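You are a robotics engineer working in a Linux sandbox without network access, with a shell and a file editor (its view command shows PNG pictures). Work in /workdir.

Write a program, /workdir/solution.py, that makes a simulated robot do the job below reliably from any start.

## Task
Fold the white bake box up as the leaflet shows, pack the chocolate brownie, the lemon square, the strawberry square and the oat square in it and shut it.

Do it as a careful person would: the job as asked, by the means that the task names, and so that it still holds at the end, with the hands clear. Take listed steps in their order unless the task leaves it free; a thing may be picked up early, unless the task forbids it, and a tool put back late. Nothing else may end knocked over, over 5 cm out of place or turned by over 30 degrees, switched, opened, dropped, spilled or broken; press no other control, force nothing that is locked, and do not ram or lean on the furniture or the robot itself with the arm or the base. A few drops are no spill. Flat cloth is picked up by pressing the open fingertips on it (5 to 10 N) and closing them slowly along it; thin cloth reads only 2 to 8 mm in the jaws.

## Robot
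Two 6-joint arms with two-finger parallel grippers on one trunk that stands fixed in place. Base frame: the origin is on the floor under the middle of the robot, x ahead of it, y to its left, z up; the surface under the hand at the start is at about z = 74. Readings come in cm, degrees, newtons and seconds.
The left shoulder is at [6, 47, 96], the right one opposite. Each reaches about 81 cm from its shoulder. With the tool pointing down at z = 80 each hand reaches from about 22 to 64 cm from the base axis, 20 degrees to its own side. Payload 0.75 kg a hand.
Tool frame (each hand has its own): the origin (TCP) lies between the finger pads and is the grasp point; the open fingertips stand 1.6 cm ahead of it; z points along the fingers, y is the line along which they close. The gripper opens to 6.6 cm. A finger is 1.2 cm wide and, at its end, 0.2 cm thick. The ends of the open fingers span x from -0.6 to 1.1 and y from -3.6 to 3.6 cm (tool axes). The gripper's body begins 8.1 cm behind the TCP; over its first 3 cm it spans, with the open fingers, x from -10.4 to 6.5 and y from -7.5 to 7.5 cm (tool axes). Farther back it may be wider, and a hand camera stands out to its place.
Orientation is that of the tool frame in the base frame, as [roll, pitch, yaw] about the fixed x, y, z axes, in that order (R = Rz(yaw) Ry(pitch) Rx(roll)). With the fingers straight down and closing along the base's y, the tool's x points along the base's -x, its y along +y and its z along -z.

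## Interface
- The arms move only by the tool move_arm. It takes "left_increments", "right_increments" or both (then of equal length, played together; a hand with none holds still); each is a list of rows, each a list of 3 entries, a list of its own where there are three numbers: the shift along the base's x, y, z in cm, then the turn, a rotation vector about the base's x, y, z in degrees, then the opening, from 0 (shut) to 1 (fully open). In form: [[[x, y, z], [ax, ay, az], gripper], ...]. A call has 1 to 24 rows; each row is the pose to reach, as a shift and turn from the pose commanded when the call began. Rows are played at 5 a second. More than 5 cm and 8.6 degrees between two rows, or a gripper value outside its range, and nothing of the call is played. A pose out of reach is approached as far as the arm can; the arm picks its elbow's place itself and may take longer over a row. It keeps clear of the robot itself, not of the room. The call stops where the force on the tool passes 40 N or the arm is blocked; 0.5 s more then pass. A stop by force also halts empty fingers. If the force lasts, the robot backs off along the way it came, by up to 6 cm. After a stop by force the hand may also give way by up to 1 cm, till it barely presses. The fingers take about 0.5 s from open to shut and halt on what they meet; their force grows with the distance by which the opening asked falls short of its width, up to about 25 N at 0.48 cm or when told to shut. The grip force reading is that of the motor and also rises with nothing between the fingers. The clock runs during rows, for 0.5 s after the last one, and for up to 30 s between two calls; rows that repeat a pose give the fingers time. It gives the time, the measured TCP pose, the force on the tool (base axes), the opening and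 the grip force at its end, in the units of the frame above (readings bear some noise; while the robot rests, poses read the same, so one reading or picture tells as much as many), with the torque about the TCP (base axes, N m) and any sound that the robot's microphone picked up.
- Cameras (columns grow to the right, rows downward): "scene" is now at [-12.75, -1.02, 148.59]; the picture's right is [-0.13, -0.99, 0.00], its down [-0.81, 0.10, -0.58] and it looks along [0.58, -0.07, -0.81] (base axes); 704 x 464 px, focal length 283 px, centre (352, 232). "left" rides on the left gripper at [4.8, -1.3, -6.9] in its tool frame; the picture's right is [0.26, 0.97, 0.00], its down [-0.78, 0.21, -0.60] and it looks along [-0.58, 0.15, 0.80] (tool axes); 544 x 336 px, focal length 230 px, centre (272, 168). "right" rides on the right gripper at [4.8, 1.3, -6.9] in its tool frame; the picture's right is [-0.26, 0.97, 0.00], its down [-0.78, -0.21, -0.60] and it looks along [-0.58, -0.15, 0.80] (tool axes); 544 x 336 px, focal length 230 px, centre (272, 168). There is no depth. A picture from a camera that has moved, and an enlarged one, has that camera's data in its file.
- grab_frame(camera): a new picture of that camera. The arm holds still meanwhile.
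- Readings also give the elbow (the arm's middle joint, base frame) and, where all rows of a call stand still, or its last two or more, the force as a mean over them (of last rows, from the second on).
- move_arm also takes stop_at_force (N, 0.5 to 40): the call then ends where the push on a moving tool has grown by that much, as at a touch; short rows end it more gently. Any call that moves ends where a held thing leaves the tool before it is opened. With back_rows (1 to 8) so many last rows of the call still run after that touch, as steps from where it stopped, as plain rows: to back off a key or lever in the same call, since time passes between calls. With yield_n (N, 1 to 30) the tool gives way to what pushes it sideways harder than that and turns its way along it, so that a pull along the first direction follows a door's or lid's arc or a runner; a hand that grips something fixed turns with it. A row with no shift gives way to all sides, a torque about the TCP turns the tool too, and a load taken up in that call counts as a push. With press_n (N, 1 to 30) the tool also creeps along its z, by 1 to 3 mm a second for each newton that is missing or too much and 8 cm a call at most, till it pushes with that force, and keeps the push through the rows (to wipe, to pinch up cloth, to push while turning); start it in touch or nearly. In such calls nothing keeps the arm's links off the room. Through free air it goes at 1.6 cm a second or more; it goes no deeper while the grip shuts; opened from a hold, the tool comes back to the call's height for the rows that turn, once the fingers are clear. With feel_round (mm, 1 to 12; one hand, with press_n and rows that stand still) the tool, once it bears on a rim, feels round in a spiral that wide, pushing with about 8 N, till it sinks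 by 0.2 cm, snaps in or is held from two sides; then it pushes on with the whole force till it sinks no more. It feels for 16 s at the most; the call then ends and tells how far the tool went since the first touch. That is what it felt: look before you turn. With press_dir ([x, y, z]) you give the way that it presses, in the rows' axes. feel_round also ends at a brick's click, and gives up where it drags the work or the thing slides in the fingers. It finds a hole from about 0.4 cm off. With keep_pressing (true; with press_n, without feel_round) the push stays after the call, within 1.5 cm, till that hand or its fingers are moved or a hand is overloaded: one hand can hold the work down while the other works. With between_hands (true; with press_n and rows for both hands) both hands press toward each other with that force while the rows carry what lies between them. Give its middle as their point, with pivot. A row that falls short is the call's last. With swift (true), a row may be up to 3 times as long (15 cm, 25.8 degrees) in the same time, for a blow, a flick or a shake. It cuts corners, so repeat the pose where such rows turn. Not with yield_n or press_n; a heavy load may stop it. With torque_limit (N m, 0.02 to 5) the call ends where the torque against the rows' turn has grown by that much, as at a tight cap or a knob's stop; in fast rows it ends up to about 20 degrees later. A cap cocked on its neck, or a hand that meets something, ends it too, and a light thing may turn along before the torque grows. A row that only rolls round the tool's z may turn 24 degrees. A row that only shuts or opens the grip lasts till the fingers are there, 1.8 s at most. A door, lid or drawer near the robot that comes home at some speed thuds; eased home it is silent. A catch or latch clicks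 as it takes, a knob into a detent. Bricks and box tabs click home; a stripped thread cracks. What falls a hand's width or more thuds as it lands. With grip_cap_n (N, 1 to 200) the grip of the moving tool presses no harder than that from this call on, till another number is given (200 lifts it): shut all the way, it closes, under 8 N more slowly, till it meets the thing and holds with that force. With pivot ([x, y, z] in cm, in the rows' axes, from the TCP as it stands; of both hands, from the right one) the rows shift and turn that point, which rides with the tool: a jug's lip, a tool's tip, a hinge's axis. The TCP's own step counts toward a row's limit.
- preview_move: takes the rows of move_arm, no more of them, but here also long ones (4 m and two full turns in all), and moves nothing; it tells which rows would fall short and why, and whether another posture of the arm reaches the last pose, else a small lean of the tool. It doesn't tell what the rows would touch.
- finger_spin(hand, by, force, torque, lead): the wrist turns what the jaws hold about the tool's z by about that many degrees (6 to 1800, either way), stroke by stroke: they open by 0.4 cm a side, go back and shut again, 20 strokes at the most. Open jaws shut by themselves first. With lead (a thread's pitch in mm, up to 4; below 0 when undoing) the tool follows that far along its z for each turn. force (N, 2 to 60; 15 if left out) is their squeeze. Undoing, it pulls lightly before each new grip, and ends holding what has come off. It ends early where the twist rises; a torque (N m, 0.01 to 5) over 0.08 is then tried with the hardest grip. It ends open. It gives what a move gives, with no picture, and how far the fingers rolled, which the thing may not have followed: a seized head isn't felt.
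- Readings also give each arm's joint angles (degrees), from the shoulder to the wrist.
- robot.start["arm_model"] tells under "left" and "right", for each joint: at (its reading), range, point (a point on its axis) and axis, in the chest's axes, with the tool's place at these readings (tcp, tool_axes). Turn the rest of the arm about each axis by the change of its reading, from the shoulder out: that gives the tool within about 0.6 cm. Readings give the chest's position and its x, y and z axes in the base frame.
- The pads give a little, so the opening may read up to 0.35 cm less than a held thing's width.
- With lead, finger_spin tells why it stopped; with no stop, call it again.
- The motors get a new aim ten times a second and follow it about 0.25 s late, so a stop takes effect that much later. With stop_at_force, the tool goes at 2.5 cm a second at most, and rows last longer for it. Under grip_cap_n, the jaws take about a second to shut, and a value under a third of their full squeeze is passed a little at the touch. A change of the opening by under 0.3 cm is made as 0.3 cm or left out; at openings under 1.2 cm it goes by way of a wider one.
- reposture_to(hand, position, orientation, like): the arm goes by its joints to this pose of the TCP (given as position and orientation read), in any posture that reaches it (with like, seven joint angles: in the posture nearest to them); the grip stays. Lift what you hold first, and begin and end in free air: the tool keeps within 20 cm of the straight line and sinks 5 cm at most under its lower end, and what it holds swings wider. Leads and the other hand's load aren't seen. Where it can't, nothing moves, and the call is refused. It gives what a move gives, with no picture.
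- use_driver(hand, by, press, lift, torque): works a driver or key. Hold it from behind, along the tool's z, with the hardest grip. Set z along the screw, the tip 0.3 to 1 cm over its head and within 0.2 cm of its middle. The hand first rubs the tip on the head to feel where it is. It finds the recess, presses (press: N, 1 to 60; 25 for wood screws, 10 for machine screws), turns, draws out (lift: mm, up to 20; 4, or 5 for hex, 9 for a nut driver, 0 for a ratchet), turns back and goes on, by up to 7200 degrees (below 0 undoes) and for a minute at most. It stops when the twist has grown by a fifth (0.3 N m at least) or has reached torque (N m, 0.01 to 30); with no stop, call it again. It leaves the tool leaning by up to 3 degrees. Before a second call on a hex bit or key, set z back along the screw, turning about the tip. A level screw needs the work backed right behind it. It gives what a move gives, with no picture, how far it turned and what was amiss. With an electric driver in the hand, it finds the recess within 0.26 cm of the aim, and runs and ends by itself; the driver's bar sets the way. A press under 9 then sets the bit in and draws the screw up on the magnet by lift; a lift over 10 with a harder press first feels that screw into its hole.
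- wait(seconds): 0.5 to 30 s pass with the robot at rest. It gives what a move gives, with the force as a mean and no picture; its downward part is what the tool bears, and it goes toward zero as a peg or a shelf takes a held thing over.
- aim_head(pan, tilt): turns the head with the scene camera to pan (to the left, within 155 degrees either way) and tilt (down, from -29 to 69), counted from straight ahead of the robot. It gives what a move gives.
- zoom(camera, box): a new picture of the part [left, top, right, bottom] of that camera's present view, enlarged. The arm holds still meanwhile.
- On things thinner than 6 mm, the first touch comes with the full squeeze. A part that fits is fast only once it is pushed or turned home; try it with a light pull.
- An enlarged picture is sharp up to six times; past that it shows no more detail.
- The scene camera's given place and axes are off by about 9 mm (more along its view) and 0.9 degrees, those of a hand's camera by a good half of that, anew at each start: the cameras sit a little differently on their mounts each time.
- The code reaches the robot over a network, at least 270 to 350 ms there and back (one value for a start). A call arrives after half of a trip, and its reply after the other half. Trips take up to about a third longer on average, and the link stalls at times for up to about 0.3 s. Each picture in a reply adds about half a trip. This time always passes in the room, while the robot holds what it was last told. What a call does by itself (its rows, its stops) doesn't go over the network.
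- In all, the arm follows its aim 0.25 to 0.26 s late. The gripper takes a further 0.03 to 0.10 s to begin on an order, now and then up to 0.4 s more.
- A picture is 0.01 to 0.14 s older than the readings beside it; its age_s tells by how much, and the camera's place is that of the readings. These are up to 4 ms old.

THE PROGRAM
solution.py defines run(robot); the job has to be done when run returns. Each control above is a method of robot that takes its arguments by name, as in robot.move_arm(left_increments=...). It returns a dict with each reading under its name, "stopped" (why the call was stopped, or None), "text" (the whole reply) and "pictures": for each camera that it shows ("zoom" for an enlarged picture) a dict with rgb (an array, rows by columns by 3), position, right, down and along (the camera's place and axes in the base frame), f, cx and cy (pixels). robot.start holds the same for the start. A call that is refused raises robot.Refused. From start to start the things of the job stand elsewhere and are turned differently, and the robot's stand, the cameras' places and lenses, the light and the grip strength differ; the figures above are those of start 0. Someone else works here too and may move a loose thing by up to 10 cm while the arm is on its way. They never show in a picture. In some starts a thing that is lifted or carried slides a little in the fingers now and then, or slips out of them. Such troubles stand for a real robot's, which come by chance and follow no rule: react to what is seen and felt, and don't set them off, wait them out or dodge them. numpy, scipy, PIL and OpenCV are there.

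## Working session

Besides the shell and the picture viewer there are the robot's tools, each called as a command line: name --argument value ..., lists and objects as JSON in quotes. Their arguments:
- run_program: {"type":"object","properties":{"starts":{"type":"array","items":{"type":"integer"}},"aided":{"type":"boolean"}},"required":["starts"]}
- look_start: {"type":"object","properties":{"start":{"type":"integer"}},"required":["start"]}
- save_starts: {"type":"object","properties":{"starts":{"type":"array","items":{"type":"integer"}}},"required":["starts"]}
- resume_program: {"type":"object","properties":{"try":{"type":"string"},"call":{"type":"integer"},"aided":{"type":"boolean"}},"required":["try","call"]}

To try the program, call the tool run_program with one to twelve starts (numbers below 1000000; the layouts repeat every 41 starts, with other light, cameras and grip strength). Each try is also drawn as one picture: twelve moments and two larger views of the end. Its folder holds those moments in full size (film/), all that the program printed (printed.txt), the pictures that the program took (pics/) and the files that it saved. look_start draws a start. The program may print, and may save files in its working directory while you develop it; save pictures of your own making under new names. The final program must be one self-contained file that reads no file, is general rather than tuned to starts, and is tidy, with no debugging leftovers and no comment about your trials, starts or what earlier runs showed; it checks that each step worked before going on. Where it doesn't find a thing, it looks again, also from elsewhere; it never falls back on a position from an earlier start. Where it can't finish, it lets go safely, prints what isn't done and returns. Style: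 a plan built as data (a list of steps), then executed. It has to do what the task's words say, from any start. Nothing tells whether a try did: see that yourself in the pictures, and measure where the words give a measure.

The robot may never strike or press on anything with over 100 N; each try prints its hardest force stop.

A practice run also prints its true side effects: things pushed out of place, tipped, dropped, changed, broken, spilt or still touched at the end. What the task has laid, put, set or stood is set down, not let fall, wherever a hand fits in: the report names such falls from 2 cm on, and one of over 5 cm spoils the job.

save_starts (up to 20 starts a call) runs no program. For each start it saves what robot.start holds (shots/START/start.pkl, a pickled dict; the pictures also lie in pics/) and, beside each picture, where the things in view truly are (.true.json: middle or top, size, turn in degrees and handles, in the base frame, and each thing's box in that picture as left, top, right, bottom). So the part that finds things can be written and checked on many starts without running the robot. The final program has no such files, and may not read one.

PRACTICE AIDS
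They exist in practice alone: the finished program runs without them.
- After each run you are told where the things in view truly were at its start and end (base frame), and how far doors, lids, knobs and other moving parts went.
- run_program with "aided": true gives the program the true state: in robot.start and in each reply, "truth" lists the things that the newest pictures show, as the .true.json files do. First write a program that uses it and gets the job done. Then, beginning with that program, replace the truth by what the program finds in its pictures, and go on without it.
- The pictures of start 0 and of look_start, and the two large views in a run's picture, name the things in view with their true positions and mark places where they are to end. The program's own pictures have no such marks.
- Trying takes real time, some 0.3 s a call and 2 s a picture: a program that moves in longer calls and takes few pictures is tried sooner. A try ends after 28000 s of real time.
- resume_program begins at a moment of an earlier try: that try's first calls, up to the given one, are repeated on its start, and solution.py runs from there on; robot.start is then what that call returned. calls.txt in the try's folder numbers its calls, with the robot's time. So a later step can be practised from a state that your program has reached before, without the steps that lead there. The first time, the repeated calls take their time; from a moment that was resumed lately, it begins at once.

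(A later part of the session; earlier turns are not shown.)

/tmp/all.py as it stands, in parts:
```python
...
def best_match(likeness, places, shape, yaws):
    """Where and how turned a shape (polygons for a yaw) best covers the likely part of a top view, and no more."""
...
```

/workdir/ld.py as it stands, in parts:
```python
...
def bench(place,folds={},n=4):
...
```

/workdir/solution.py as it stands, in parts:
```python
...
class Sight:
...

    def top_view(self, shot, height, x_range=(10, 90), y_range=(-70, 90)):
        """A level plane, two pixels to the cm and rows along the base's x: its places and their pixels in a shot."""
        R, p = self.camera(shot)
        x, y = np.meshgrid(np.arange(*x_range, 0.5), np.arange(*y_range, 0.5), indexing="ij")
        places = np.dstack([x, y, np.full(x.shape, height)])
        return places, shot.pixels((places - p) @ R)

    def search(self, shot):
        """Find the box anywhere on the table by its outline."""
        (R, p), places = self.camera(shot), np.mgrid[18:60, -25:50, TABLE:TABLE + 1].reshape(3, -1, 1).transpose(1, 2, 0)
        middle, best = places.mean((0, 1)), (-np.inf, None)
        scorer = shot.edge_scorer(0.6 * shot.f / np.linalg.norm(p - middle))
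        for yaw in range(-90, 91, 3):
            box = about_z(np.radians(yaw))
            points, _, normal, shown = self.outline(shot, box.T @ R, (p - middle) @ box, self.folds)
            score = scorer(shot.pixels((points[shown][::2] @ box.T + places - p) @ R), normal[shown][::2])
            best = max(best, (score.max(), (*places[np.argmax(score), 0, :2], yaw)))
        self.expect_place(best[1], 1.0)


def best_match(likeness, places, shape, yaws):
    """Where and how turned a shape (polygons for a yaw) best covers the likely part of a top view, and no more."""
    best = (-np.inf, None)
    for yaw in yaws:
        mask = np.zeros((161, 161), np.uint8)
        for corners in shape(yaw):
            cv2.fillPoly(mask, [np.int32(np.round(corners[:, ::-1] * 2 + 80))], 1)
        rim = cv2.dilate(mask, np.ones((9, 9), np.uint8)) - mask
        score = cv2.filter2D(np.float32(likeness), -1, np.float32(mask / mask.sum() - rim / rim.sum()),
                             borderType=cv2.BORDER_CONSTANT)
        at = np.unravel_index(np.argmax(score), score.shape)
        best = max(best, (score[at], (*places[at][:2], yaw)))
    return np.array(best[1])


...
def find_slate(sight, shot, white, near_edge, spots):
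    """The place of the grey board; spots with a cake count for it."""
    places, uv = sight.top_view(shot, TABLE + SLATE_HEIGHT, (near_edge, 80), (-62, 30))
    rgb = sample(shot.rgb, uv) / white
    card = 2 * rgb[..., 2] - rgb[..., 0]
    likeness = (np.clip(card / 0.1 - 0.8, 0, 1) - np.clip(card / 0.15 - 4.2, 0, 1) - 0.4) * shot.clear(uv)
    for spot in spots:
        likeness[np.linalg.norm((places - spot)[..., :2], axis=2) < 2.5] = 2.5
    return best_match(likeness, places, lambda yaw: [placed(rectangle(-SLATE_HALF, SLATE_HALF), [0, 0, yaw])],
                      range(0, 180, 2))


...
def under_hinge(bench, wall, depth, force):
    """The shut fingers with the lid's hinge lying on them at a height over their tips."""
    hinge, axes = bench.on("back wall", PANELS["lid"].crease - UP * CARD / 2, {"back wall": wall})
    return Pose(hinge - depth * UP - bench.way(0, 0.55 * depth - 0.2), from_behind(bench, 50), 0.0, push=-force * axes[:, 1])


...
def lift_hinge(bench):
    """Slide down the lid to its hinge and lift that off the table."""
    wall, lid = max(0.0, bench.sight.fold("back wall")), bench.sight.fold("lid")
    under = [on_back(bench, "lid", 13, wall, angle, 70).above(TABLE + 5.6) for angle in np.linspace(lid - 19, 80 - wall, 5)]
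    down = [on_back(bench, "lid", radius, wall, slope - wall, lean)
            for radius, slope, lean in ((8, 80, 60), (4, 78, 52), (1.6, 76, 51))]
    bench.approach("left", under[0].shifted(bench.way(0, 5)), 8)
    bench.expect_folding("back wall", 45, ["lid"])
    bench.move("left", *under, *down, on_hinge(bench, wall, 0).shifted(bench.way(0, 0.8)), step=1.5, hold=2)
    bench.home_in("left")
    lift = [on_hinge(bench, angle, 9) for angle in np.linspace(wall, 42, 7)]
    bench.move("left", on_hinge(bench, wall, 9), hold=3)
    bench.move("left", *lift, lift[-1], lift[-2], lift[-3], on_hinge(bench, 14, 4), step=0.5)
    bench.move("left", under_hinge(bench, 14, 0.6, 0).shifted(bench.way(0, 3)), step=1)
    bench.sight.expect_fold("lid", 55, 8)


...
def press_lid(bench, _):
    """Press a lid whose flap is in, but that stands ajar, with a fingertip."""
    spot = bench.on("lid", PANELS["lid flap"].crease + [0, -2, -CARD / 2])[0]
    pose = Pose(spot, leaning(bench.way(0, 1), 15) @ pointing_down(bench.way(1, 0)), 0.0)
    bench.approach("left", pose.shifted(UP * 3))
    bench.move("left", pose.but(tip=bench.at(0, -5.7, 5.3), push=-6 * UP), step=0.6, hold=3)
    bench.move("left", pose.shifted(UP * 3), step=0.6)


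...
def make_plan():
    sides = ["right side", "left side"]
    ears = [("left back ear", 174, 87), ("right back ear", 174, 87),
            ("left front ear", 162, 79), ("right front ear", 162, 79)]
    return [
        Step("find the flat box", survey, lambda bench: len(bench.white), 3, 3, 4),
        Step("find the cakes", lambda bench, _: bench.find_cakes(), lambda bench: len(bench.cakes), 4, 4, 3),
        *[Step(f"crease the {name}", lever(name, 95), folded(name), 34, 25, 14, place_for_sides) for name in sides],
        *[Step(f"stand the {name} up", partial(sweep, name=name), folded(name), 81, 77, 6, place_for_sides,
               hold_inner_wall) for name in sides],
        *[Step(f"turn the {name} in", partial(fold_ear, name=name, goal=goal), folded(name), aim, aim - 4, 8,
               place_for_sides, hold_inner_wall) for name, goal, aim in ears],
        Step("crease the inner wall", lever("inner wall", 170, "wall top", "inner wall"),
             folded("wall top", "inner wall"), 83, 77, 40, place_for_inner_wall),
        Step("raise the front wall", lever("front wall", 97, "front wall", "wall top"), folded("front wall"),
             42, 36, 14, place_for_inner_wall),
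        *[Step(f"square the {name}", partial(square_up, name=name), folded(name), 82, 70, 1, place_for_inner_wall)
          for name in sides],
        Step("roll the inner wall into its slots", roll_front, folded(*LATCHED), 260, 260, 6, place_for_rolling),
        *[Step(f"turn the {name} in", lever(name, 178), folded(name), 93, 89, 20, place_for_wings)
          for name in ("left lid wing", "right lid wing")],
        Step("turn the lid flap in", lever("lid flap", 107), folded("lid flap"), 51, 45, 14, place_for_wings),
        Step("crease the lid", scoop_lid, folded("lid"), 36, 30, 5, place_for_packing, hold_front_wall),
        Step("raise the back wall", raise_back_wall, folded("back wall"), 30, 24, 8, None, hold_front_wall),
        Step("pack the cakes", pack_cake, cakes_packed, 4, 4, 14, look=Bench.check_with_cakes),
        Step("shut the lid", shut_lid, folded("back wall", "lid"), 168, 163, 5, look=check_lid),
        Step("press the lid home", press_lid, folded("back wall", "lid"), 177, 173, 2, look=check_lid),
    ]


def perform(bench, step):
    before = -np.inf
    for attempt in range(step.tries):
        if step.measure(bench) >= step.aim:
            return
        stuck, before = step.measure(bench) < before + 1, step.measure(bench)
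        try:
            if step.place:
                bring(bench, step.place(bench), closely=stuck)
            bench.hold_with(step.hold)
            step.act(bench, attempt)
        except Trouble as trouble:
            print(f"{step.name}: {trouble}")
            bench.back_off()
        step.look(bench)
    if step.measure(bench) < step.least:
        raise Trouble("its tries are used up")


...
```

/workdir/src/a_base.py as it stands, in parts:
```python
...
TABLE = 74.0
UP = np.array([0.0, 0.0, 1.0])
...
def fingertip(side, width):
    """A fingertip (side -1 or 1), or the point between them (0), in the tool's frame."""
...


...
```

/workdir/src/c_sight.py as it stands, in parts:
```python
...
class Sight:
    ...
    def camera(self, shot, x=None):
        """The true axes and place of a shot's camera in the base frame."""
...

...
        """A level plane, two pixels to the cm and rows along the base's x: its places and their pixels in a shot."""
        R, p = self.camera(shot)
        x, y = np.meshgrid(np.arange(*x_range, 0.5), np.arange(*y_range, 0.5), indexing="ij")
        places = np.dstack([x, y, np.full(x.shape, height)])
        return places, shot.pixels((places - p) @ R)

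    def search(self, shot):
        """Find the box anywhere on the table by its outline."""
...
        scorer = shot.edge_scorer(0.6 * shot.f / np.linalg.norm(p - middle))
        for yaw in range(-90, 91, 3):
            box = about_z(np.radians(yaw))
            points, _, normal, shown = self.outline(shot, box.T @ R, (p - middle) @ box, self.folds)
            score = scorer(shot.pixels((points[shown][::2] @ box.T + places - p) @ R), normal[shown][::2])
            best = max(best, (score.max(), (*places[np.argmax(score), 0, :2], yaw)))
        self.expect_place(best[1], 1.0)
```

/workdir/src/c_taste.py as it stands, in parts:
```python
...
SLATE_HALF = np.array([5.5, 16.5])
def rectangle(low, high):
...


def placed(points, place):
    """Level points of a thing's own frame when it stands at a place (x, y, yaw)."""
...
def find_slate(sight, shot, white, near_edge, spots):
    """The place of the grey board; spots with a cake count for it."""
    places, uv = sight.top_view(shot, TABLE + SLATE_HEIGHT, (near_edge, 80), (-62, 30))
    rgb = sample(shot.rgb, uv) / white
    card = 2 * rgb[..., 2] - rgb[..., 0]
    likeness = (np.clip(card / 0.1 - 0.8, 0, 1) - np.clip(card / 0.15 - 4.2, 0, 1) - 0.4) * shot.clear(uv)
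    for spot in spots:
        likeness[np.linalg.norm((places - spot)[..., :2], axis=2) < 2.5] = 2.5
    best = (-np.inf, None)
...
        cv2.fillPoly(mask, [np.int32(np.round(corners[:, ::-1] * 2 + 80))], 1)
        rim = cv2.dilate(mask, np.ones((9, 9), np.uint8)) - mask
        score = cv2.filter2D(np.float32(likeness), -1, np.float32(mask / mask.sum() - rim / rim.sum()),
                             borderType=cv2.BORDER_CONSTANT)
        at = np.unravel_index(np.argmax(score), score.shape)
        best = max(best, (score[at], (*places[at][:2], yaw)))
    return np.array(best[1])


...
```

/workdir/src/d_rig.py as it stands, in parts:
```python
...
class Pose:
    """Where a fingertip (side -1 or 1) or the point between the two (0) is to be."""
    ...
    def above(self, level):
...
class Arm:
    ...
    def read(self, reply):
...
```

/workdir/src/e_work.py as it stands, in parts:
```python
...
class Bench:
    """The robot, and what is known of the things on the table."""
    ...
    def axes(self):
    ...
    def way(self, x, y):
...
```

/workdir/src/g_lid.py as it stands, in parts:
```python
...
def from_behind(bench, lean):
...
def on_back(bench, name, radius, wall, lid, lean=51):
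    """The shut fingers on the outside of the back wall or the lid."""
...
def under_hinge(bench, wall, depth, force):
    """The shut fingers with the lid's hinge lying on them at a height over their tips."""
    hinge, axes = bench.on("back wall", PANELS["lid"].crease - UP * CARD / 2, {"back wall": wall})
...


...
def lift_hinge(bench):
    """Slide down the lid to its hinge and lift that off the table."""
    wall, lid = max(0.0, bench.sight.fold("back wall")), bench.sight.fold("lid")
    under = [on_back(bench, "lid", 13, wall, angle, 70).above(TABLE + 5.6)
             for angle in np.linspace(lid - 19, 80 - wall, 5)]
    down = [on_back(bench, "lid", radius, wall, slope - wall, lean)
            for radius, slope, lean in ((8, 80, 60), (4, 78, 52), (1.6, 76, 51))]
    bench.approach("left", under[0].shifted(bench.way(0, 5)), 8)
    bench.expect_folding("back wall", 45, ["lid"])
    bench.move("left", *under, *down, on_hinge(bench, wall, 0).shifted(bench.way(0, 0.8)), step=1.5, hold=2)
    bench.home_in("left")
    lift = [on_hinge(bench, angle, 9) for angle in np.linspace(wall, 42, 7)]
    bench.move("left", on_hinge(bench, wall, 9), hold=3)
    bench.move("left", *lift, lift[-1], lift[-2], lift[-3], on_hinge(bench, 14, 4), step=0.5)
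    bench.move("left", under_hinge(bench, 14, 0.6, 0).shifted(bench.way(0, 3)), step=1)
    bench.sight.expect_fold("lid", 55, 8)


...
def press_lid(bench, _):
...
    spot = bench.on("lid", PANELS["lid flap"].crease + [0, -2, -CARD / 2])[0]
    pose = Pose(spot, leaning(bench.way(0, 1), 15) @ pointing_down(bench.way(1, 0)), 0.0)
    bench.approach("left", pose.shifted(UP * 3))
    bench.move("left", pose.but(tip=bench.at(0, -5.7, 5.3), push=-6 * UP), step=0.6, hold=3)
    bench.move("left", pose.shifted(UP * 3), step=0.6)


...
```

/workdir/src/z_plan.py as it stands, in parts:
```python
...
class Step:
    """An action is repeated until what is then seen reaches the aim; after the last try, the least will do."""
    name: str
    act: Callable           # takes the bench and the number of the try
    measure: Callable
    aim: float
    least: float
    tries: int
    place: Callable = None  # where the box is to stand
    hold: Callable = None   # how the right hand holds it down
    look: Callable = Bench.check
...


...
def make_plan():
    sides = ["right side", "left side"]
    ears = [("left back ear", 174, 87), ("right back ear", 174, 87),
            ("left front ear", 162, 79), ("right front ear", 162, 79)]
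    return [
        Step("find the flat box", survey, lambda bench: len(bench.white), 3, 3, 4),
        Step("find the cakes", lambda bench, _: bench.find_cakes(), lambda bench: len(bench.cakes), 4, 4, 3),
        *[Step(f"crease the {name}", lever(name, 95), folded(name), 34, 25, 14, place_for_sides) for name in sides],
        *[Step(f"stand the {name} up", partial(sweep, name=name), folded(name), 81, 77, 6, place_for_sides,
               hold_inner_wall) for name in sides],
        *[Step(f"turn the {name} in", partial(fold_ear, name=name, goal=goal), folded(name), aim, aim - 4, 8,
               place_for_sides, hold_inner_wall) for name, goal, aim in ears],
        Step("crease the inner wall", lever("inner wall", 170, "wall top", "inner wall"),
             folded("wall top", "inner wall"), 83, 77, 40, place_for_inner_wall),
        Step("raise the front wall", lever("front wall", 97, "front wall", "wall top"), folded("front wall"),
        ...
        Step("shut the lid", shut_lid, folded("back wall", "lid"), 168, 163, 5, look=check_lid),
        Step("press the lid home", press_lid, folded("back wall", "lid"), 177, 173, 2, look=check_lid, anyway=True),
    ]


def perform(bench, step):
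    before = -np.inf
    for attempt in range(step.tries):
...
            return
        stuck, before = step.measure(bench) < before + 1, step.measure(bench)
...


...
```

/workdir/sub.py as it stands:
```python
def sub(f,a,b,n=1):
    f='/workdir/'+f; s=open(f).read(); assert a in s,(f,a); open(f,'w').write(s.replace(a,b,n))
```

```bash
cd /workdir; cat > e.py <<'EOF'
from sub import sub
s=open('src/c_sight.py').read()
i=s.index('\n\ndef best_match(')
open('src/c_sight.py','w').write(s[:i].rstrip('\n')+'\n')
sub('src/c_sight.py','def top_view(self, shot, height, x_range=(10, 90), y_range=(-70, 90)):','def top_view(self, shot, height, x_range, y_range):')
sub('src/c_sight.py','''        (R, p), places = self.camera(shot), np.mgrid[18:60, -25:50, TABLE:TABLE + 1].reshape(3, -1, 1).transpose(1, 2, 0)
        middle, best = places.mean((0, 1)), (-np.inf, None)
''','''        places = np.mgrid[18:60, -25:50, TABLE:TABLE + 1].reshape(3, -1, 1).transpose(1, 2, 0)
        (R, p), middle, best = self.camera(shot), places.mean((0, 1)), (-np.inf, None)
''')
sub('src/c_taste.py','''    return best_match(likeness, places, lambda yaw: [placed(rectangle(-SLATE_HALF, SLATE_HALF), [0, 0, yaw])],
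                      range(0, 180, 2))
''','''    best = (-np.inf, None)
    for yaw in range(0, 180, 2):
        corners, mask = placed(rectangle(-SLATE_HALF, SLATE_HALF), [0, 0, yaw]), np.zeros((161, 161), np.uint8)
        cv2.fillPoly(mask, [np.int32(np.round(corners[:, ::-1] * 2 + 80))], 1)
        rim = cv2.dilate(mask, np.ones((9, 9), np.uint8)) - mask
        score = cv2.filter2D(np.float32(likeness), -1, np.float32(mask / mask.sum() - rim / rim.sum()),
                             borderType=cv2.BORDER_CONSTANT)
        at = np.unravel_index(np.argmax(score), score.shape)
        best = max(best, (score[at], (*places[at][:2], yaw)))
    return np.array(best[1])
''')
sub('src/g_lid.py','''    return Pose(hinge - depth * UP - bench.way(0, 0.55 * depth - 0.2), from_behind(bench, 50), 0.0, push=-force * axes[:, 1])
''','''    tip = hinge - depth * UP - bench.way(0, 0.55 * depth - 0.2)
    return Pose(tip, from_behind(bench, 50), 0.0, push=-force * axes[:, 1])
''')
sub('src/g_lid.py','''    under = [on_back(bench, "lid", 13, wall, angle, 70).above(TABLE + 5.6) for angle in np.linspace(lid - 19, 80 - wall, 5)]
''','''    under = [on_back(bench, "lid", 13, wall, angle, 70).above(TABLE + 5.6)
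             for angle in np.linspace(lid - 19, 80 - wall, 5)]
''')
sub('src/g_lid.py','''    """Press a lid whose flap is in, but that stands ajar, with a fingertip."""''','''    """Press the lid, whose flap is in, all the way down with a fingertip."""''')
sub('src/z_plan.py','''    look: Callable = Bench.check
''','''    look: Callable = Bench.check
    anyway: bool = False    # the first try is made whatever is seen
''')
sub('src/z_plan.py','''177, 173, 2, look=check_lid),''','''177, 173, 2, look=check_lid, anyway=True),''')
sub('src/z_plan.py','''        if step.measure(bench) >= step.aim:
            return''','''        if step.measure(bench) >= step.aim and (attempt or not step.anyway):
            return''')
EOF
python3 e.py; grep -n "top_view\|best_match" src/*.py; cat src/d_rig.py
```

```text
src/c_sight.py:306:    def top_view(self, shot, height, x_range, y_range):
src/c_taste.py:110:    places, uv = sight.top_view(shot, TABLE + 2.7, (near_edge, 80), (-62, 50))
src/c_taste.py:125:    places, uv = sight.top_view(shot, TABLE + SLATE_HEIGHT, (near_edge, 80), (-62, 30))
src/c_taste.py:145:    places, uv = sight.top_view(shot, TABLE, (17, max(within, 22)), (0, 36))

# --------------------------------------------------------------------------
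# Moving the arms
# --------------------------------------------------------------------------

STIFFNESS = np.array([155, 286, 450, 68, 76, 40])        # of the joints, N m per radian
FRICTION = np.array([0.13, 0.45, 0.42, 0.15, 0.2, 0.12])  # how far they lag, degrees


@dataclass
class Pose:
    """Where a fingertip (side -1 or 1) or the point between the two (0) is to be."""
    tip: np.ndarray
    R: np.ndarray
    gap: float = FULL_GAP   # the opening that is asked for
    side: int = 0
    width: float = None     # the opening to expect, where the fingers meet something
    push: np.ndarray = field(default_factory=lambda: np.zeros(3))

    @property
    def opening(self):
        return self.gap if self.width is None else self.width

    @property
    def tcp(self):
        return self.tip - self.R @ fingertip(self.side, self.opening)

    def but(self, **changes):
        return replace(self, **changes)

    def shifted(self, by):
        return replace(self, tip=self.tip + by)

    def above(self, level):
        return self.shifted(UP * max(0.0, level - self.tip[2]))

    def backed(self, by):
        return self.shifted(-by * self.R[:, 2])

    def toward(self, goal, share):
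        """The pose that share of the way to the goal; the goal's fingertip goes straight."""
        def blend(a, b):
            return a + (b - a) * share

        start = self.tcp + self.R @ fingertip(goal.side, self.opening)
        gap = blend(self.gap, goal.gap) if self.gap and goal.gap else goal.gap
        return Pose(blend(start, goal.tip), rotation(rotation_vector(goal.R @ self.R.T) * share) @ self.R, gap,
                    goal.side, blend(self.opening, goal.opening), blend(self.push, goal.push))


class Arm:
    """One arm's readings and commands. Commands lead the wanted pose by what the joints lag and sag."""

    def __init__(self, hand, sight, reply):
        self.hand, self.sight = hand, sight
        self.direction, self.extra, self.trim = np.zeros(6), np.zeros(6), np.zeros((2, 6))
        self.read(reply)
        self.anchor(FULL_GAP)

    def read(self, reply):
        R = Rotation.from_euler("xyz", reply[f"{self.hand}_orientation"], degrees=True).as_matrix()
        joints = np.radians(np.delete(reply[f"{self.hand}_joint angles"], 2))
        self.q_read = inverse(self.hand, np.array(reply[f"{self.hand}_position"]), R, joints)
        self.width, self.grip = reply[f"{self.hand}_width"], reply[f"{self.hand}_gripper_force"]
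        self.force = np.array(reply[f"{self.hand}_ft_force"])

    @property
    def q(self):
        return self.q_read + self.sight.offsets(self.hand)

    def now(self, side=0):
        tcp, R = forward(self.hand, self.q)
        return Pose(tcp + R @ fingertip(side, self.width), R, self.width, side)

    def anchor(self, gap):
        """Start anew from where the arm stands, when its last command is not known."""
        self.wanted, self.q_wanted, self.adrift = self.now().but(gap=gap, width=self.width), self.q, True
        self.command = forward(self.hand, self.q_read)

    def command_for(self, pose):
        """The TCP pose to command next in order to come to a pose."""
        q = inverse(self.hand, pose.tcp, pose.R, self.q_wanted)
        reversal = 0.005 if pose.push.any() else 0.0005
        direction = np.clip(self.direction + (q - self.q_wanted) / reversal, -1, 1)
        self.direction, self.extra = direction, self.extra * (direction * self.direction > 0)
        self.wanted, self.q_wanted = pose, q
        weight, (_, _, axes, points) = gravity_torques(self.hand, q), chain(self.hand, q)
        load = np.cross(axes, (pose.tip - points) / 100) @ pose.push
        lag = np.radians(FRICTION + [0, 0.09 * abs(weight - load)[1], 0, 0, 0, 0]) + self.trim[0]
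        lag *= np.interp(np.linalg.norm(pose.push), [0, 12], [1, 0.35])
        lead = lag * self.direction + self.trim[1] + self.extra + (load - weight) / STIFFNESS
        lead[1] += np.radians(0.075 * (weight[1] - 5.6))
        return forward(self.hand, np.clip(q - self.sight.offsets(self.hand) + lead, JOINT_LOW + 0.04, JOINT_HIGH - 0.04))

    def learn(self, q_before):
        """After a move through free air, correct the lead by a part of what was missed."""
        moved = abs(self.q - q_before) > np.radians(1.0)
        self.trim += 0.15 * moved * np.clip(self.q_wanted - self.q, -0.01, 0.01) * [self.direction, np.ones(6)]

    def make_up(self):
        """Let the next command make up for what the joints have missed."""
        missed = self.q_wanted - self.q
        self.extra = (self.extra + missed) * (missed * self.direction > 0)
        self.q_wanted = self.q


class Rig:
    """The robot's controls, in true coordinates."""

    def __init__(self, robot):
        self.robot, self.sight, self.reply = robot, Sight(), robot.start
        self.arms = {hand: Arm(hand, self.sight, robot.start) for hand in SIDE}
        self.clicks = 0

    def call(self, control, **arguments):
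        try:
            reply = getattr(self.robot, control)(**arguments)
        except self.robot.Refused as refusal:
            raise Trouble(f"{control} was refused: {refusal}")
        self.clicks += sum(line.count("click") for line in reply["text"].splitlines() if "heard" in line)
        return reply

    def act(self, control, **arguments):
        self.reply = self.call(control, **arguments)
        for arm in self.arms.values():
            arm.read(self.reply)
        return self.reply

    def developed(self, picture, hand):
        shot = Shot(picture, hand, self.arms)
        self.sight.block_arms(shot)
        return shot

    def shot(self, hand=None):
        camera = hand or "scene"
        return self.developed(self.call("grab_frame", camera=camera)["pictures"][camera], hand)

    def close_up(self, wide, points):
        """An enlarged part of a wide shot's view that shows these points."""
        R, p = self.sight.camera(wide)
        uv, size = wide.pixels((points - p) @ R), np.array(wide.card.shape[::-1])
        half = size * min(0.5, max(((uv.max(0) - uv.min(0)) / 2 + 8) / size))
        middle = np.clip((uv.max(0) + uv.min(0)) / 2, half, size - half)
        reply = self.call("zoom", camera=wide.hand or "scene", box=[*(middle - half), *(middle + half)])
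        return self.developed(reply["pictures"]["zoom"], wide.hand)

    def command_anew(self, arm, p, R):
        arm.adrift = True
        self.act("reposture_to", hand=arm.hand, position=list(p), like=self.reply[f"{arm.hand}_joint angles"],
                 orientation=list(Rotation.from_matrix(R).as_euler("xyz", degrees=True)))
        arm.command, arm.adrift = (p, R), False

    def settle(self, hand):
        """Make an arm's commanded pose known again. It has to be in free air."""
        arm = self.arms[hand]
        if arm.adrift:
            arm.anchor(arm.wanted.gap)
            self.command_anew(arm, *arm.command)

    def move(self, paths, step=2.5, spin=6.0, jaw=3.0, hold=1, free=False, **options):
        """Take one or both hands through lists of poses.

        A row shifts by at most step, turns by at most spin and changes the opening by at most jaw.
        """
        arms = [self.arms[hand] for hand in paths]
        before, rows = [arm.q for arm in arms], [[(*arm.command, None) for arm in arms]]
        for goals in zip(*paths.values()):
            starts = [arm.wanted for arm in arms]
            count = max(max(np.linalg.norm(a.tcp - b.tcp) / step, angle_between(a.R, b.R) / spin,
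                            abs(a.opening - b.opening) / jaw, np.linalg.norm(a.push - b.push) / 8, 0.1)
                        for a, b in zip(starts, goals))
            for share in np.linspace(0, 1, int(np.ceil(count)) + 1)[1:]:
                poses = [a.toward(b, share) for a, b in zip(starts, goals)]
                rows += self.split(rows[-1], [(*arm.command_for(pose), pose.gap) for arm, pose in zip(arms, poses)])
            for arm, goal in zip(arms, goals):
                arm.wanted = goal
        rows = rows[1:] + rows[-1:] * hold
        while rows:
            rows = self.play(arms, rows[:24], options) + rows[24:]
        if free:
            for arm, q in zip(arms, before):
                arm.learn(q)

    @staticmethod
    def split(last, row):
        """Rows that lead on to the given one within the limits of a row."""
        count = int(np.ceil(max(max(np.linalg.norm(b[0] - a[0]) / 4.9, angle_between(a[1], b[1]) / 8.4, 0.1)
                                for a, b in zip(last, row))))
        return [[(a[0] + (b[0] - a[0]) * u, rotation(rotation_vector(b[1] @ a[1].T) * u) @ a[1], b[2])
                 for a, b in zip(last, row)] for u in np.linspace(0, 1, count + 1)[1:]]

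    def play(self, arms, rows, options):
        """Play rows. Where the call ends only because the fingers lost touch of a thing, give back the rest."""
        increments = {}
        for arm, own in zip(arms, zip(*rows)):
            p0, R0 = arm.command
            increments[f"{arm.hand}_increments"] = [
                [list(p - p0), list(np.degrees(rotation_vector(R @ R0.T))), float(np.clip(gap / FULL_GAP, 0, 1))]
                for p, R, gap in own]
            arm.command = own[-1][:2]
        reply = self.act("move_arm", **increments, **options)
        let_loose = re.search(r"row (\d+)[^\n]*held thing left", reply["text"])
        if let_loose:
            rest = rows[min(int(let_loose[1]), len(rows)) - 1:]
            for arm, (p, R, _) in zip(arms, rest[0]):
                arm.command = p, R
            for arm in self.arms.values():
                if not arm.adrift or arm in arms:
                    self.command_anew(arm, *arm.command)
            return rest
        if reply["stopped"] or "as far as" in reply["text"]:
            gaps = {arm: gap for arm, (_, _, gap) in zip(arms, rows[-1])}
            for arm in self.arms.values():
                arm.anchor(gaps.get(arm, arm.wanted.gap))
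            raise Trouble(f"a move ended early ({reply['stopped'] or 'out of reach'})")
        return []
```

```bash
cd /workdir; cat src/e_work.py
```

```text
# --------------------------------------------------------------------------
# The bench
# --------------------------------------------------------------------------

LEAFLET_FOOT, LEAFLET_SIDE = 52.0, 2.0       # the leaflet stands no nearer and no farther right
HEAD_TILT = 52
REST = {hand: Pose(np.array([24.0, 58.0 * s, 101.0]), pointing_down(heading(90 + 32 * s))) for hand, s in SIDE.items()}
LOOKOUT = {hand: Pose(np.array([36.0, 16.0 * s, 102.0]), pointing_down(heading(90))) for hand, s in SIDE.items()}


def other(hand):
    return "left" if hand == "right" else "right"


def posture(hand, pose):
    """The joint values for a pose, with the hand not flipped over."""
    q = inverse(hand, pose.tcp, pose.R)
    if q[4] < 0:
        q[3:] = (np.array([q[3] + np.pi, -q[4], q[5] + np.pi]) + np.pi) % (2 * np.pi) - np.pi
    return q


def slack(hand, *poses):
    """How far (degrees) the arm stays from its joints' ends and from a straight wrist along these poses."""
    q, least = posture(hand, poses[0]), np.inf
    for pose in poses:
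        q = inverse(hand, pose.tcp, pose.R, q)
        margin = min(*(q - JOINT_LOW), *(JOINT_HIGH - q), q[4] - 0.25, 2.5 - abs(q[3]))
        least = min(least, np.degrees(margin) - 5 * np.linalg.norm(forward(hand, q)[0] - pose.tcp))
    return least


def hands_apart(poses):
    """The gap between the two arms in these poses."""
    a, b = (arm_spheres(hand, posture(hand, pose), pose.opening) for hand, pose in poses.items())
    return (np.linalg.norm(a[:, None, :3] - b[:, :3], axis=2) - a[:, None, 3] - b[:, 3]).min()


def body_balls(hand, pose):
    balls = hand_spheres(hand, pose.opening)
    return np.c_[balls[:, :3] @ pose.R.T + pose.tcp, balls[:, 3]]


def finger_points(pose):
    return np.vstack([finger_edges(s)[::5] + fingertip(s, pose.opening) for s in (-1, 1)]) @ pose.R.T + pose.tcp


class Bench:
    """The robot, and what is known of the things on the table."""

    def __init__(self, robot):
        self.rig = Rig(robot)
        self.sight, self.arms = self.rig.sight, self.rig.arms
        self.overview = None        # the scene camera's wide shot
        self.white = {}             # the card's colour in each camera
        self.near_edge, self.far_edge = PLATFORM_FRONT, LEAFLET_FOOT
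        self.slate, self.cakes = None, {}
        self.holding = None         # how the right hand holds the box down

    # ---- the box's frame

    def axes(self):
        return about_z(np.radians(self.sight.place[2]))

    def at(self, x, y, z=0.0):
        return np.array([*self.sight.place[:2], TABLE]) + self.axes() @ [x, y, z]

    def way(self, x, y):
        return self.axes() @ [x, y, 0.0]

    def within(self, point):
        """A point in the box's frame."""
        return (point - self.at(0, 0)) @ self.axes()

    def folds_but(self, folds):
        return [folds.get(name, angle) for name, angle in zip(PANELS, self.sight.folds)]

    def on(self, name, point, folds={}):
        """A point of a panel (given on the flat blank) and the panel's axes, as it stands or with other folds."""
        R, t = (part[NUMBER[name]] for part in panel_frames(self.folds_but(folds)))
        return self.at(*(R @ point + t)), self.axes() @ R

    def corners(self):
        return np.vstack(box_corners(self.sight.folds)) @ self.axes().T + self.at(0, 0)

    @contextmanager
    def supposing(self, place, folds={}):
        """Reckon for a while as if the box stood elsewhere or were folded otherwise."""
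        actual = self.sight.x.copy()
        self.sight.x[self.sight.PART["place"].start:] = [*place, *self.folds_but(folds)]
        try:
            yield
        finally:
            self.sight.x = actual

    # ---- room for the hands

    def clearance(self, hand, pose, but=(), fingers=False):
        """How far the gripper's body, or the whole gripper, stays from the box, leaving some panels aside."""
        balls = body_balls(hand, pose)
        if fingers:
            balls = np.vstack([balls, np.insert(finger_points(pose), 3, 0, axis=1)])
        middles, gaps = self.within(balls[:, :3]), []
        for (name, panel), R, t in zip(PANELS.items(), *panel_frames(self.sight.folds)):
            if not set(lineage(name)) & set(but):
                local = (middles - t) @ R
                gaps.append(np.hypot(np.maximum(panel.beyond(local), 0), local[:, 2]) - balls[:, 3])
        return np.min(gaps) - CARD / 2

    def room(self, hand, pose):
        """How far the gripper's body stays from the robot's platform and the leaflet's stand."""
        (x, y, z), radii = body_balls(hand, pose)[:, :3].T, body_balls(hand, pose)[:, 3]
        platform = np.maximum(x - PLATFORM_FRONT, z - PLATFORM_TOP) - 2
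        leaflet = np.maximum(LEAFLET_SIDE - y, 0.85 * (self.far_edge - x) + 0.5 * (z - TABLE))
        return (np.minimum(platform, leaflet) - radii).min()

    def headroom(self, hand, pose):
        """How far the gripper's body stays from the table, the slate and the cakes."""
        middles, radii = np.split(body_balls(hand, pose), [3], axis=1)
        over_slate = np.maximum(outside(middles, self.slate, SLATE_HALF), middles[:, 2] - TABLE - SLATE_HEIGHT)
        gaps = [middles[:, 2] - TABLE, over_slate, *(cake.gap_to(middles) for cake in self.cakes.values())]
        return (np.min(gaps, 0) - radii[:, 0]).min()

    def ease(self, hand, *poses):
        """How well an arm takes these poses: below zero it does not, at one it does so with ease."""
        return min(1, slack(hand, *poses) / 8, *(0.5 + self.room(hand, pose) / 5 for pose in poses),
                   *(self.headroom(hand, pose) - 0.3 for pose in poses))

    def clear_of_slate(self, place, *parts):
        """A place for the box, moved to the left until these rectangles of its frame miss the slate."""
        place, slate = np.array(place, float), placed(rectangle(-SLATE_HALF, SLATE_HALF), self.slate)
        while any(overlap(placed(rectangle(*part), place), slate) for part in parts):
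            place[1] += 0.25
        return place

    # ---- moving

    def move(self, hand, *poses, **options):
        self.rig.move({hand: poses}, **options)

    def home_in(self, hand, within=0.2):
        """Bring a hand that bears little or no load closer to where it was sent."""
        arm = self.arms[hand]
        for _ in range(3):
            if np.linalg.norm(arm.now().tcp - arm.wanted.tcp) > within:
                arm.make_up()
                self.move(hand, arm.wanted)

    def by_joints(self, hand, start, goal):
        """The poses on the way from one to another when all joints turn evenly."""
        a, b = inverse(hand, start.tcp, start.R, self.arms[hand].q_wanted), posture(hand, goal)
        return [Pose(tcp + R @ fingertip(0, 0), R, goal.gap)
                for tcp, R in map(partial(forward, hand), np.linspace(a, b, int(np.degrees(abs(b - a).max()) / 6) + 2))]

    def travel(self, hand, goal, height=None):
        """Go up to a height, over by the joints and down to a pose."""
        arm, level = self.arms[hand], TABLE + (height or max(7, self.corners()[:, 2].max() - TABLE + 3))
        start, over, arm.extra = arm.wanted.but(push=np.zeros(3)).above(level), goal.above(level), np.zeros(6)
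        if arm.adrift:
            self.move(hand, start)
            self.rig.settle(hand)
        path = [pose.above(min(start.tip[2], over.tip[2])) for pose in self.by_joints(hand, start, over)]
        for pose in path[:int(0.3 * (len(path) - 1)) + 1]:
            pose.gap = start.gap
        slowing = [goal.shifted(UP * left) for left in (4.5, 2.2, 0.8) if goal.tip[2] + left < over.tip[2]]
        self.move(hand, *path, *slowing, goal, step=4.5, spin=8.0, hold=2, free=True)
        if np.linalg.norm(arm.now().tcp - goal.tcp) > 1.3:
            arm.adrift = True
            self.rig.settle(hand)
            self.move(hand, goal, hold=2)

    def approach(self, hand, goal, height=None):
        self.travel(hand, goal, height)
        self.confirm()

    def park(self, hand, height=None):
        if np.linalg.norm(self.arms[hand].wanted.tip - REST[hand].tip) > 1:
            self.travel(hand, REST[hand], height)

    def withdraw(self, hand):
        """Take a hand off whatever it touches."""
        arm = self.arms[hand]
        self.holding = self.holding if hand == "left" else None
        if np.linalg.norm(arm.wanted.tip - REST[hand].tip) > 1:
            pose = arm.wanted.but(push=np.zeros(3), width=None)
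            if arm.width > 0.2:
                pose.gap = min(FULL_GAP, arm.width + 1)
            self.move(hand, pose.backed(0.6), pose.backed(5).shifted(UP * 2), step=2)

    def back_off(self):
        """Get both hands clear, as far as that can be done."""
        for act in (self.withdraw, self.park, self.park):
            for hand in SIDE:
                with suppress(Trouble):
                    act(hand)

    def bear_down(self, hand, pose, force):
        """Press on, from a pose in touch, until the arm's reading shows a force."""
        push = force + 4
        for _ in range(4):
            self.move(hand, pose.but(push=-push * UP), step=1.2, hold=2)
            lack = force - self.arms[hand].force[2]
            if lack < 2.5:
                break
            push += min(lack, 9)

    def hold_down(self, hand, pose, force):
        self.approach(hand, pose.shifted(UP * 4))
        self.move(hand, pose.shifted(UP * 0.6), hold=2)
        self.home_in(hand, 0.3)
        self.bear_down(hand, pose, force)

    def hold_with(self, hold):
        """Let the right hand hold the box in a way, or not at all. After a stop it has to take hold anew."""
        if self.holding and (hold is not self.holding or self.arms["right"].adrift):
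            self.withdraw("right")
            self.park("right")
        if hold and not self.holding:
            hold(self)
            self.holding = hold

    # ---- looking

    def expect_folding(self, name, goal, neighbours):
        """A crease is about to be bent toward an angle. It may stay as it is, and its neighbours may give."""
        start, end = self.sight.fold(name), springs_back_to(goal)
        self.sight.doubt(neighbours, 4)
        self.sight.expect_fold(name, (start + max(start, end)) / 2, max(5, (end - start) / 3.5))

    def box_shot(self):
        return self.rig.close_up(self.overview, self.corners())

    def confirm(self):
        """Make sure that the box still stands where it stood."""
        evidence = self.sight.evidence(self.box_shot(), self.sight.x)
        if np.isfinite(evidence).sum() > 30 and np.nanmean(evidence) < 0.5:
            raise Trouble("the box has been moved")

    def look(self):
        return self.sight.see(self.box_shot())

    def turn_head(self, pan):
        self.rig.act("aim_head", pan=pan, tilt=HEAD_TILT)
        self.overview = self.rig.shot()
        return self.overview

    def wide_shots(self):
        """Shots of the table from one standpoint after another, for as long as they are asked for."""
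        self.hold_with(None)
        for hand in SIDE:
            self.park(hand, 24)
        yield self.turn_head(0)
        for hand in SIDE:
            self.travel(hand, LOOKOUT[hand], 26)
            yield self.rig.shot(hand)
            self.park(hand, 26)
        yield self.turn_head(15)

    def search(self):
        """Find the box wherever it stands."""
        for shot in self.wide_shots():
            self.sight.search(shot)
            if self.sight.see(self.rig.close_up(shot, self.corners())):
                return
        raise Trouble("the box was not found")

    def clear_view(self):
        for hand in ["left"] if self.holding else SIDE:
            self.park(hand)

    def check(self):
        """See how the box stands now."""
        self.clear_view()
        self.sight.loosen(0.8, 1.5)
        if not self.look():
            self.sight.loosen(1.0, 2.9)
            self.search()

    def check_with_cakes(self):
        self.check()
        self.find_cakes()

    def beside(self, cake):
        return [other for other in self.cakes.values() if other is not cake]

    def base_height(self, point):
        """How high the ground is under a cake at a place."""
        if outside(point, self.sight.place, 8) < 0:
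            return CARD
        return SLATE_HEIGHT if outside(point, self.slate, SLATE_HALF) < 0 else 0.0

    def cake_near(self, wide, spot, name):
        """A certain cake, if a close-up shows it near a spot."""
        white, middle = self.white[wide.hand], np.array([*spot[:2], TABLE + self.base_height(spot) + CAKE_HEIGHT / 2])
        shot = self.rig.close_up(wide, middle + 3 * CAKE_CORNERS)
        cake = fit_cake(self.sight, shot, white, middle, 3.2)
        plain = cake.fit > (FAINT_FIT if self.base_height(cake.middle) else PLAIN_FIT)
        if plain and abs(cake.middle - middle).max() < 3.2 and kind_of(top_tint(self.sight, shot, white, cake)) == name:
            return cake

    def find_cakes(self):
        """Find the slate and the cakes: first where they were, then on the slate or in the box, then beside these."""
        thought, self.cakes = {name: [cake.middle] for name, cake in self.cakes.items()}, {}
        for count, wide in enumerate(self.wide_shots()):
            spots = spot_cakes(self.sight, wide, self.white[wide.hand], self.near_edge)
            if not wide.hand:
                loose = [spot for own in spots.values() for spot in own[:1] if outside(spot, self.sight.place, 10) > 0]
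                self.slate = find_slate(self.sight, wide, self.white[None], self.near_edge, loose)
            for name in [name for name in TINTS if name not in self.cakes]:
                likely = [spot for spot in spots[name] if self.base_height(spot)]
                stray = [spot for spot in spots[name] if count and not self.base_height(spot)
                         and min(outside(spot, self.slate, SLATE_HALF), outside(spot, self.sight.place, 8)) < 12]
                for spot in [*thought.get(name, []), *likely[:3], *stray[:4]]:
                    if cake := self.cake_near(wide, spot, name):
                        self.cakes[name] = cake
                        break
            if len(self.cakes) == len(TINTS):
                return
        raise Trouble("not found: " + ", ".join(set(TINTS) - set(self.cakes)))


# --------------------------------------------------------------------------
# Getting to know the table, the arms and the cameras
# --------------------------------------------------------------------------

def viewpoints(bench, hand, count, seed):
    """Varied poses from which a hand's camera sees much of the blank's outline."""
    lens, random, poses = bench.rig.shot(hand), np.random.default_rng(seed), []
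    edges = EDGE_POINT[EDGE_CUT] @ bench.axes().T + bench.at(0, 0)
    for _ in range(6000):
        toward, closing = map(heading, random.uniform(0, 360, 2))
        pose = Pose(random.uniform([24, -25, TABLE + 7], [48, 55, TABLE + 17]),
                    leaning(toward, random.uniform(0, 35)) @ pointing_down(closing))
        seen = ((edges - pose.tcp) @ pose.R - lens.p) @ lens.R
        uv = lens.pixels(seen)
        shown = (uv > 10).all(1) & (uv < [534, 115]).all(1) & (np.linalg.norm(seen, axis=1) < 36)
        if shown.sum() > 90 and slack(hand, pose, pose.above(TABLE + 12)) > 8:
            x, _, _, radius = arm_spheres(hand, posture(hand, pose), FULL_GAP).T
            if (x + radius).max() < 54 and (x - radius)[:21].min() > PLATFORM_FRONT + 2:
                poses.append(pose)
    joints = np.array([posture(hand, pose) for pose in poses]) * [3, 2, 2, 1.5, 1.5, 1]
    chosen = [0]
    while len(chosen) < min(count, len(poses)):
        chosen.append(np.argmax(np.linalg.norm(joints[:, None] - joints[chosen], axis=2).min(1)))
    return [poses[k] for k in sorted(chosen, key=lambda k: joints[k, 5])]


def survey(bench, attempt):
    """Find the flat blank, and learn the arms' and cameras' errors from views of it."""
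    sight = bench.sight
    sight.reset()
    bench.search()
    first, views = sight.x.copy(), {}
    for hand in SIDE:
        views[hand] = []
        for pose in viewpoints(bench, hand, 10, attempt):
            bench.travel(hand, pose, 12)
            shot = bench.rig.shot(hand)
            if sight.see(shot):
                views[hand].append(shot)
        bench.park(hand, 12)
    views[None] = [bench.rig.close_up(bench.turn_head(0), bench.corners())]
    if sight.agreement(views[None][0], first) < 0.7 or min(len(views[hand]) for hand in SIDE) < 6:
        raise Trouble("the blank was moved or hardly seen")
    estimate = sight.x
    sight.reset()
    sight.expect_place(estimate[sight.PART["place"]], 2.0)
    sight.x, sight.P = sight.refine(views[None] + views["left"] + views["right"], estimate)
    sight.keep_errors()
    bench.white = {camera: np.median([shot.white for shot in shots], 0) for camera, shots in views.items()}
    bench.near_edge = find_table_edge(sight, bench.overview, bench.corners()[:, 0].min() - 1)
    bench.far_edge = max(LEAFLET_FOOT, bench.corners()[:, 0].max() - 5)


# --------------------------------------------------------------------------
# Sliding the box
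# --------------------------------------------------------------------------

def slide(bench, goal, force=24):
    """Press both fingertips on the flat back wall and take the box to a place (x, y, yaw).

    The box only turns with the fingers while it slides, so a short way is made longer by a detour.
    """
    start, ahead = bench.sight.place, bench.within(bench.corners())[:, 1].min()
    spare = max(0.0, abs(goal[2] - start[2]) / 1.5 - np.linalg.norm((goal - start)[:2])) / 2
    places = [start, bench.clear_of_slate((start + goal) / 2 + [0, spare, 0], ((-10, ahead - 1), (10, 0))), goal]

    def poses_for(x, lean, side):
        for place in places:
            with bench.supposing(place):
                yield Pose(bench.at(x, 12.1, CARD + 0.6 * sine(lean)),
                           leaning(bench.way(0, 1), lean) @ pointing_down(bench.way(side, 0)))

    ways = [list(poses_for(x, lean, side)) for lean in (0, 15, 28) for x in (0, -2, 2, 4) for side in (-1, 1)]
    poses = max(ways, key=lambda way: bench.ease("left", *way))
    bench.approach("left", poses[0].shifted(UP * 3))
    bench.sight.expect_place(goal, 1.5)
    bench.move("left", poses[0].shifted(UP * 0.3), poses[0].but(push=-force * UP), step=1.2)
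    path = []
    for a, b in zip(poses, poses[1:]):
        push = force * (0.45 * unit(b.tip - a.tip) - UP)
        path += [a.but(push=push), b.but(push=push)]
    bench.move("left", *path, poses[-1].but(push=-force * UP), step=1.5, spin=3, hold=2)
    bench.move("left", poses[-1].shifted(UP * 0.5), poses[-1].shifted(UP * 8))


def bring(bench, goal, closely):
    """Slide the box to a place, unless it stands about there already. There is least room toward the slate."""
    def within(x, y, yaw):
        miss = bench.sight.place - goal
        return (abs(miss) < [x, y, yaw]).all() and miss[1] > -1.2

    for attempt in range(5):
        if within(1.2, 1.2, 4) if attempt == 1 or (closely and not attempt) else within(2.2, 2.6, 6):
            return
        bench.hold_with(None)
        slide(bench, goal)
        bench.check()
    if not within(2.2, 2.6, 8):
        raise Trouble("the box does not slide to its place")
```

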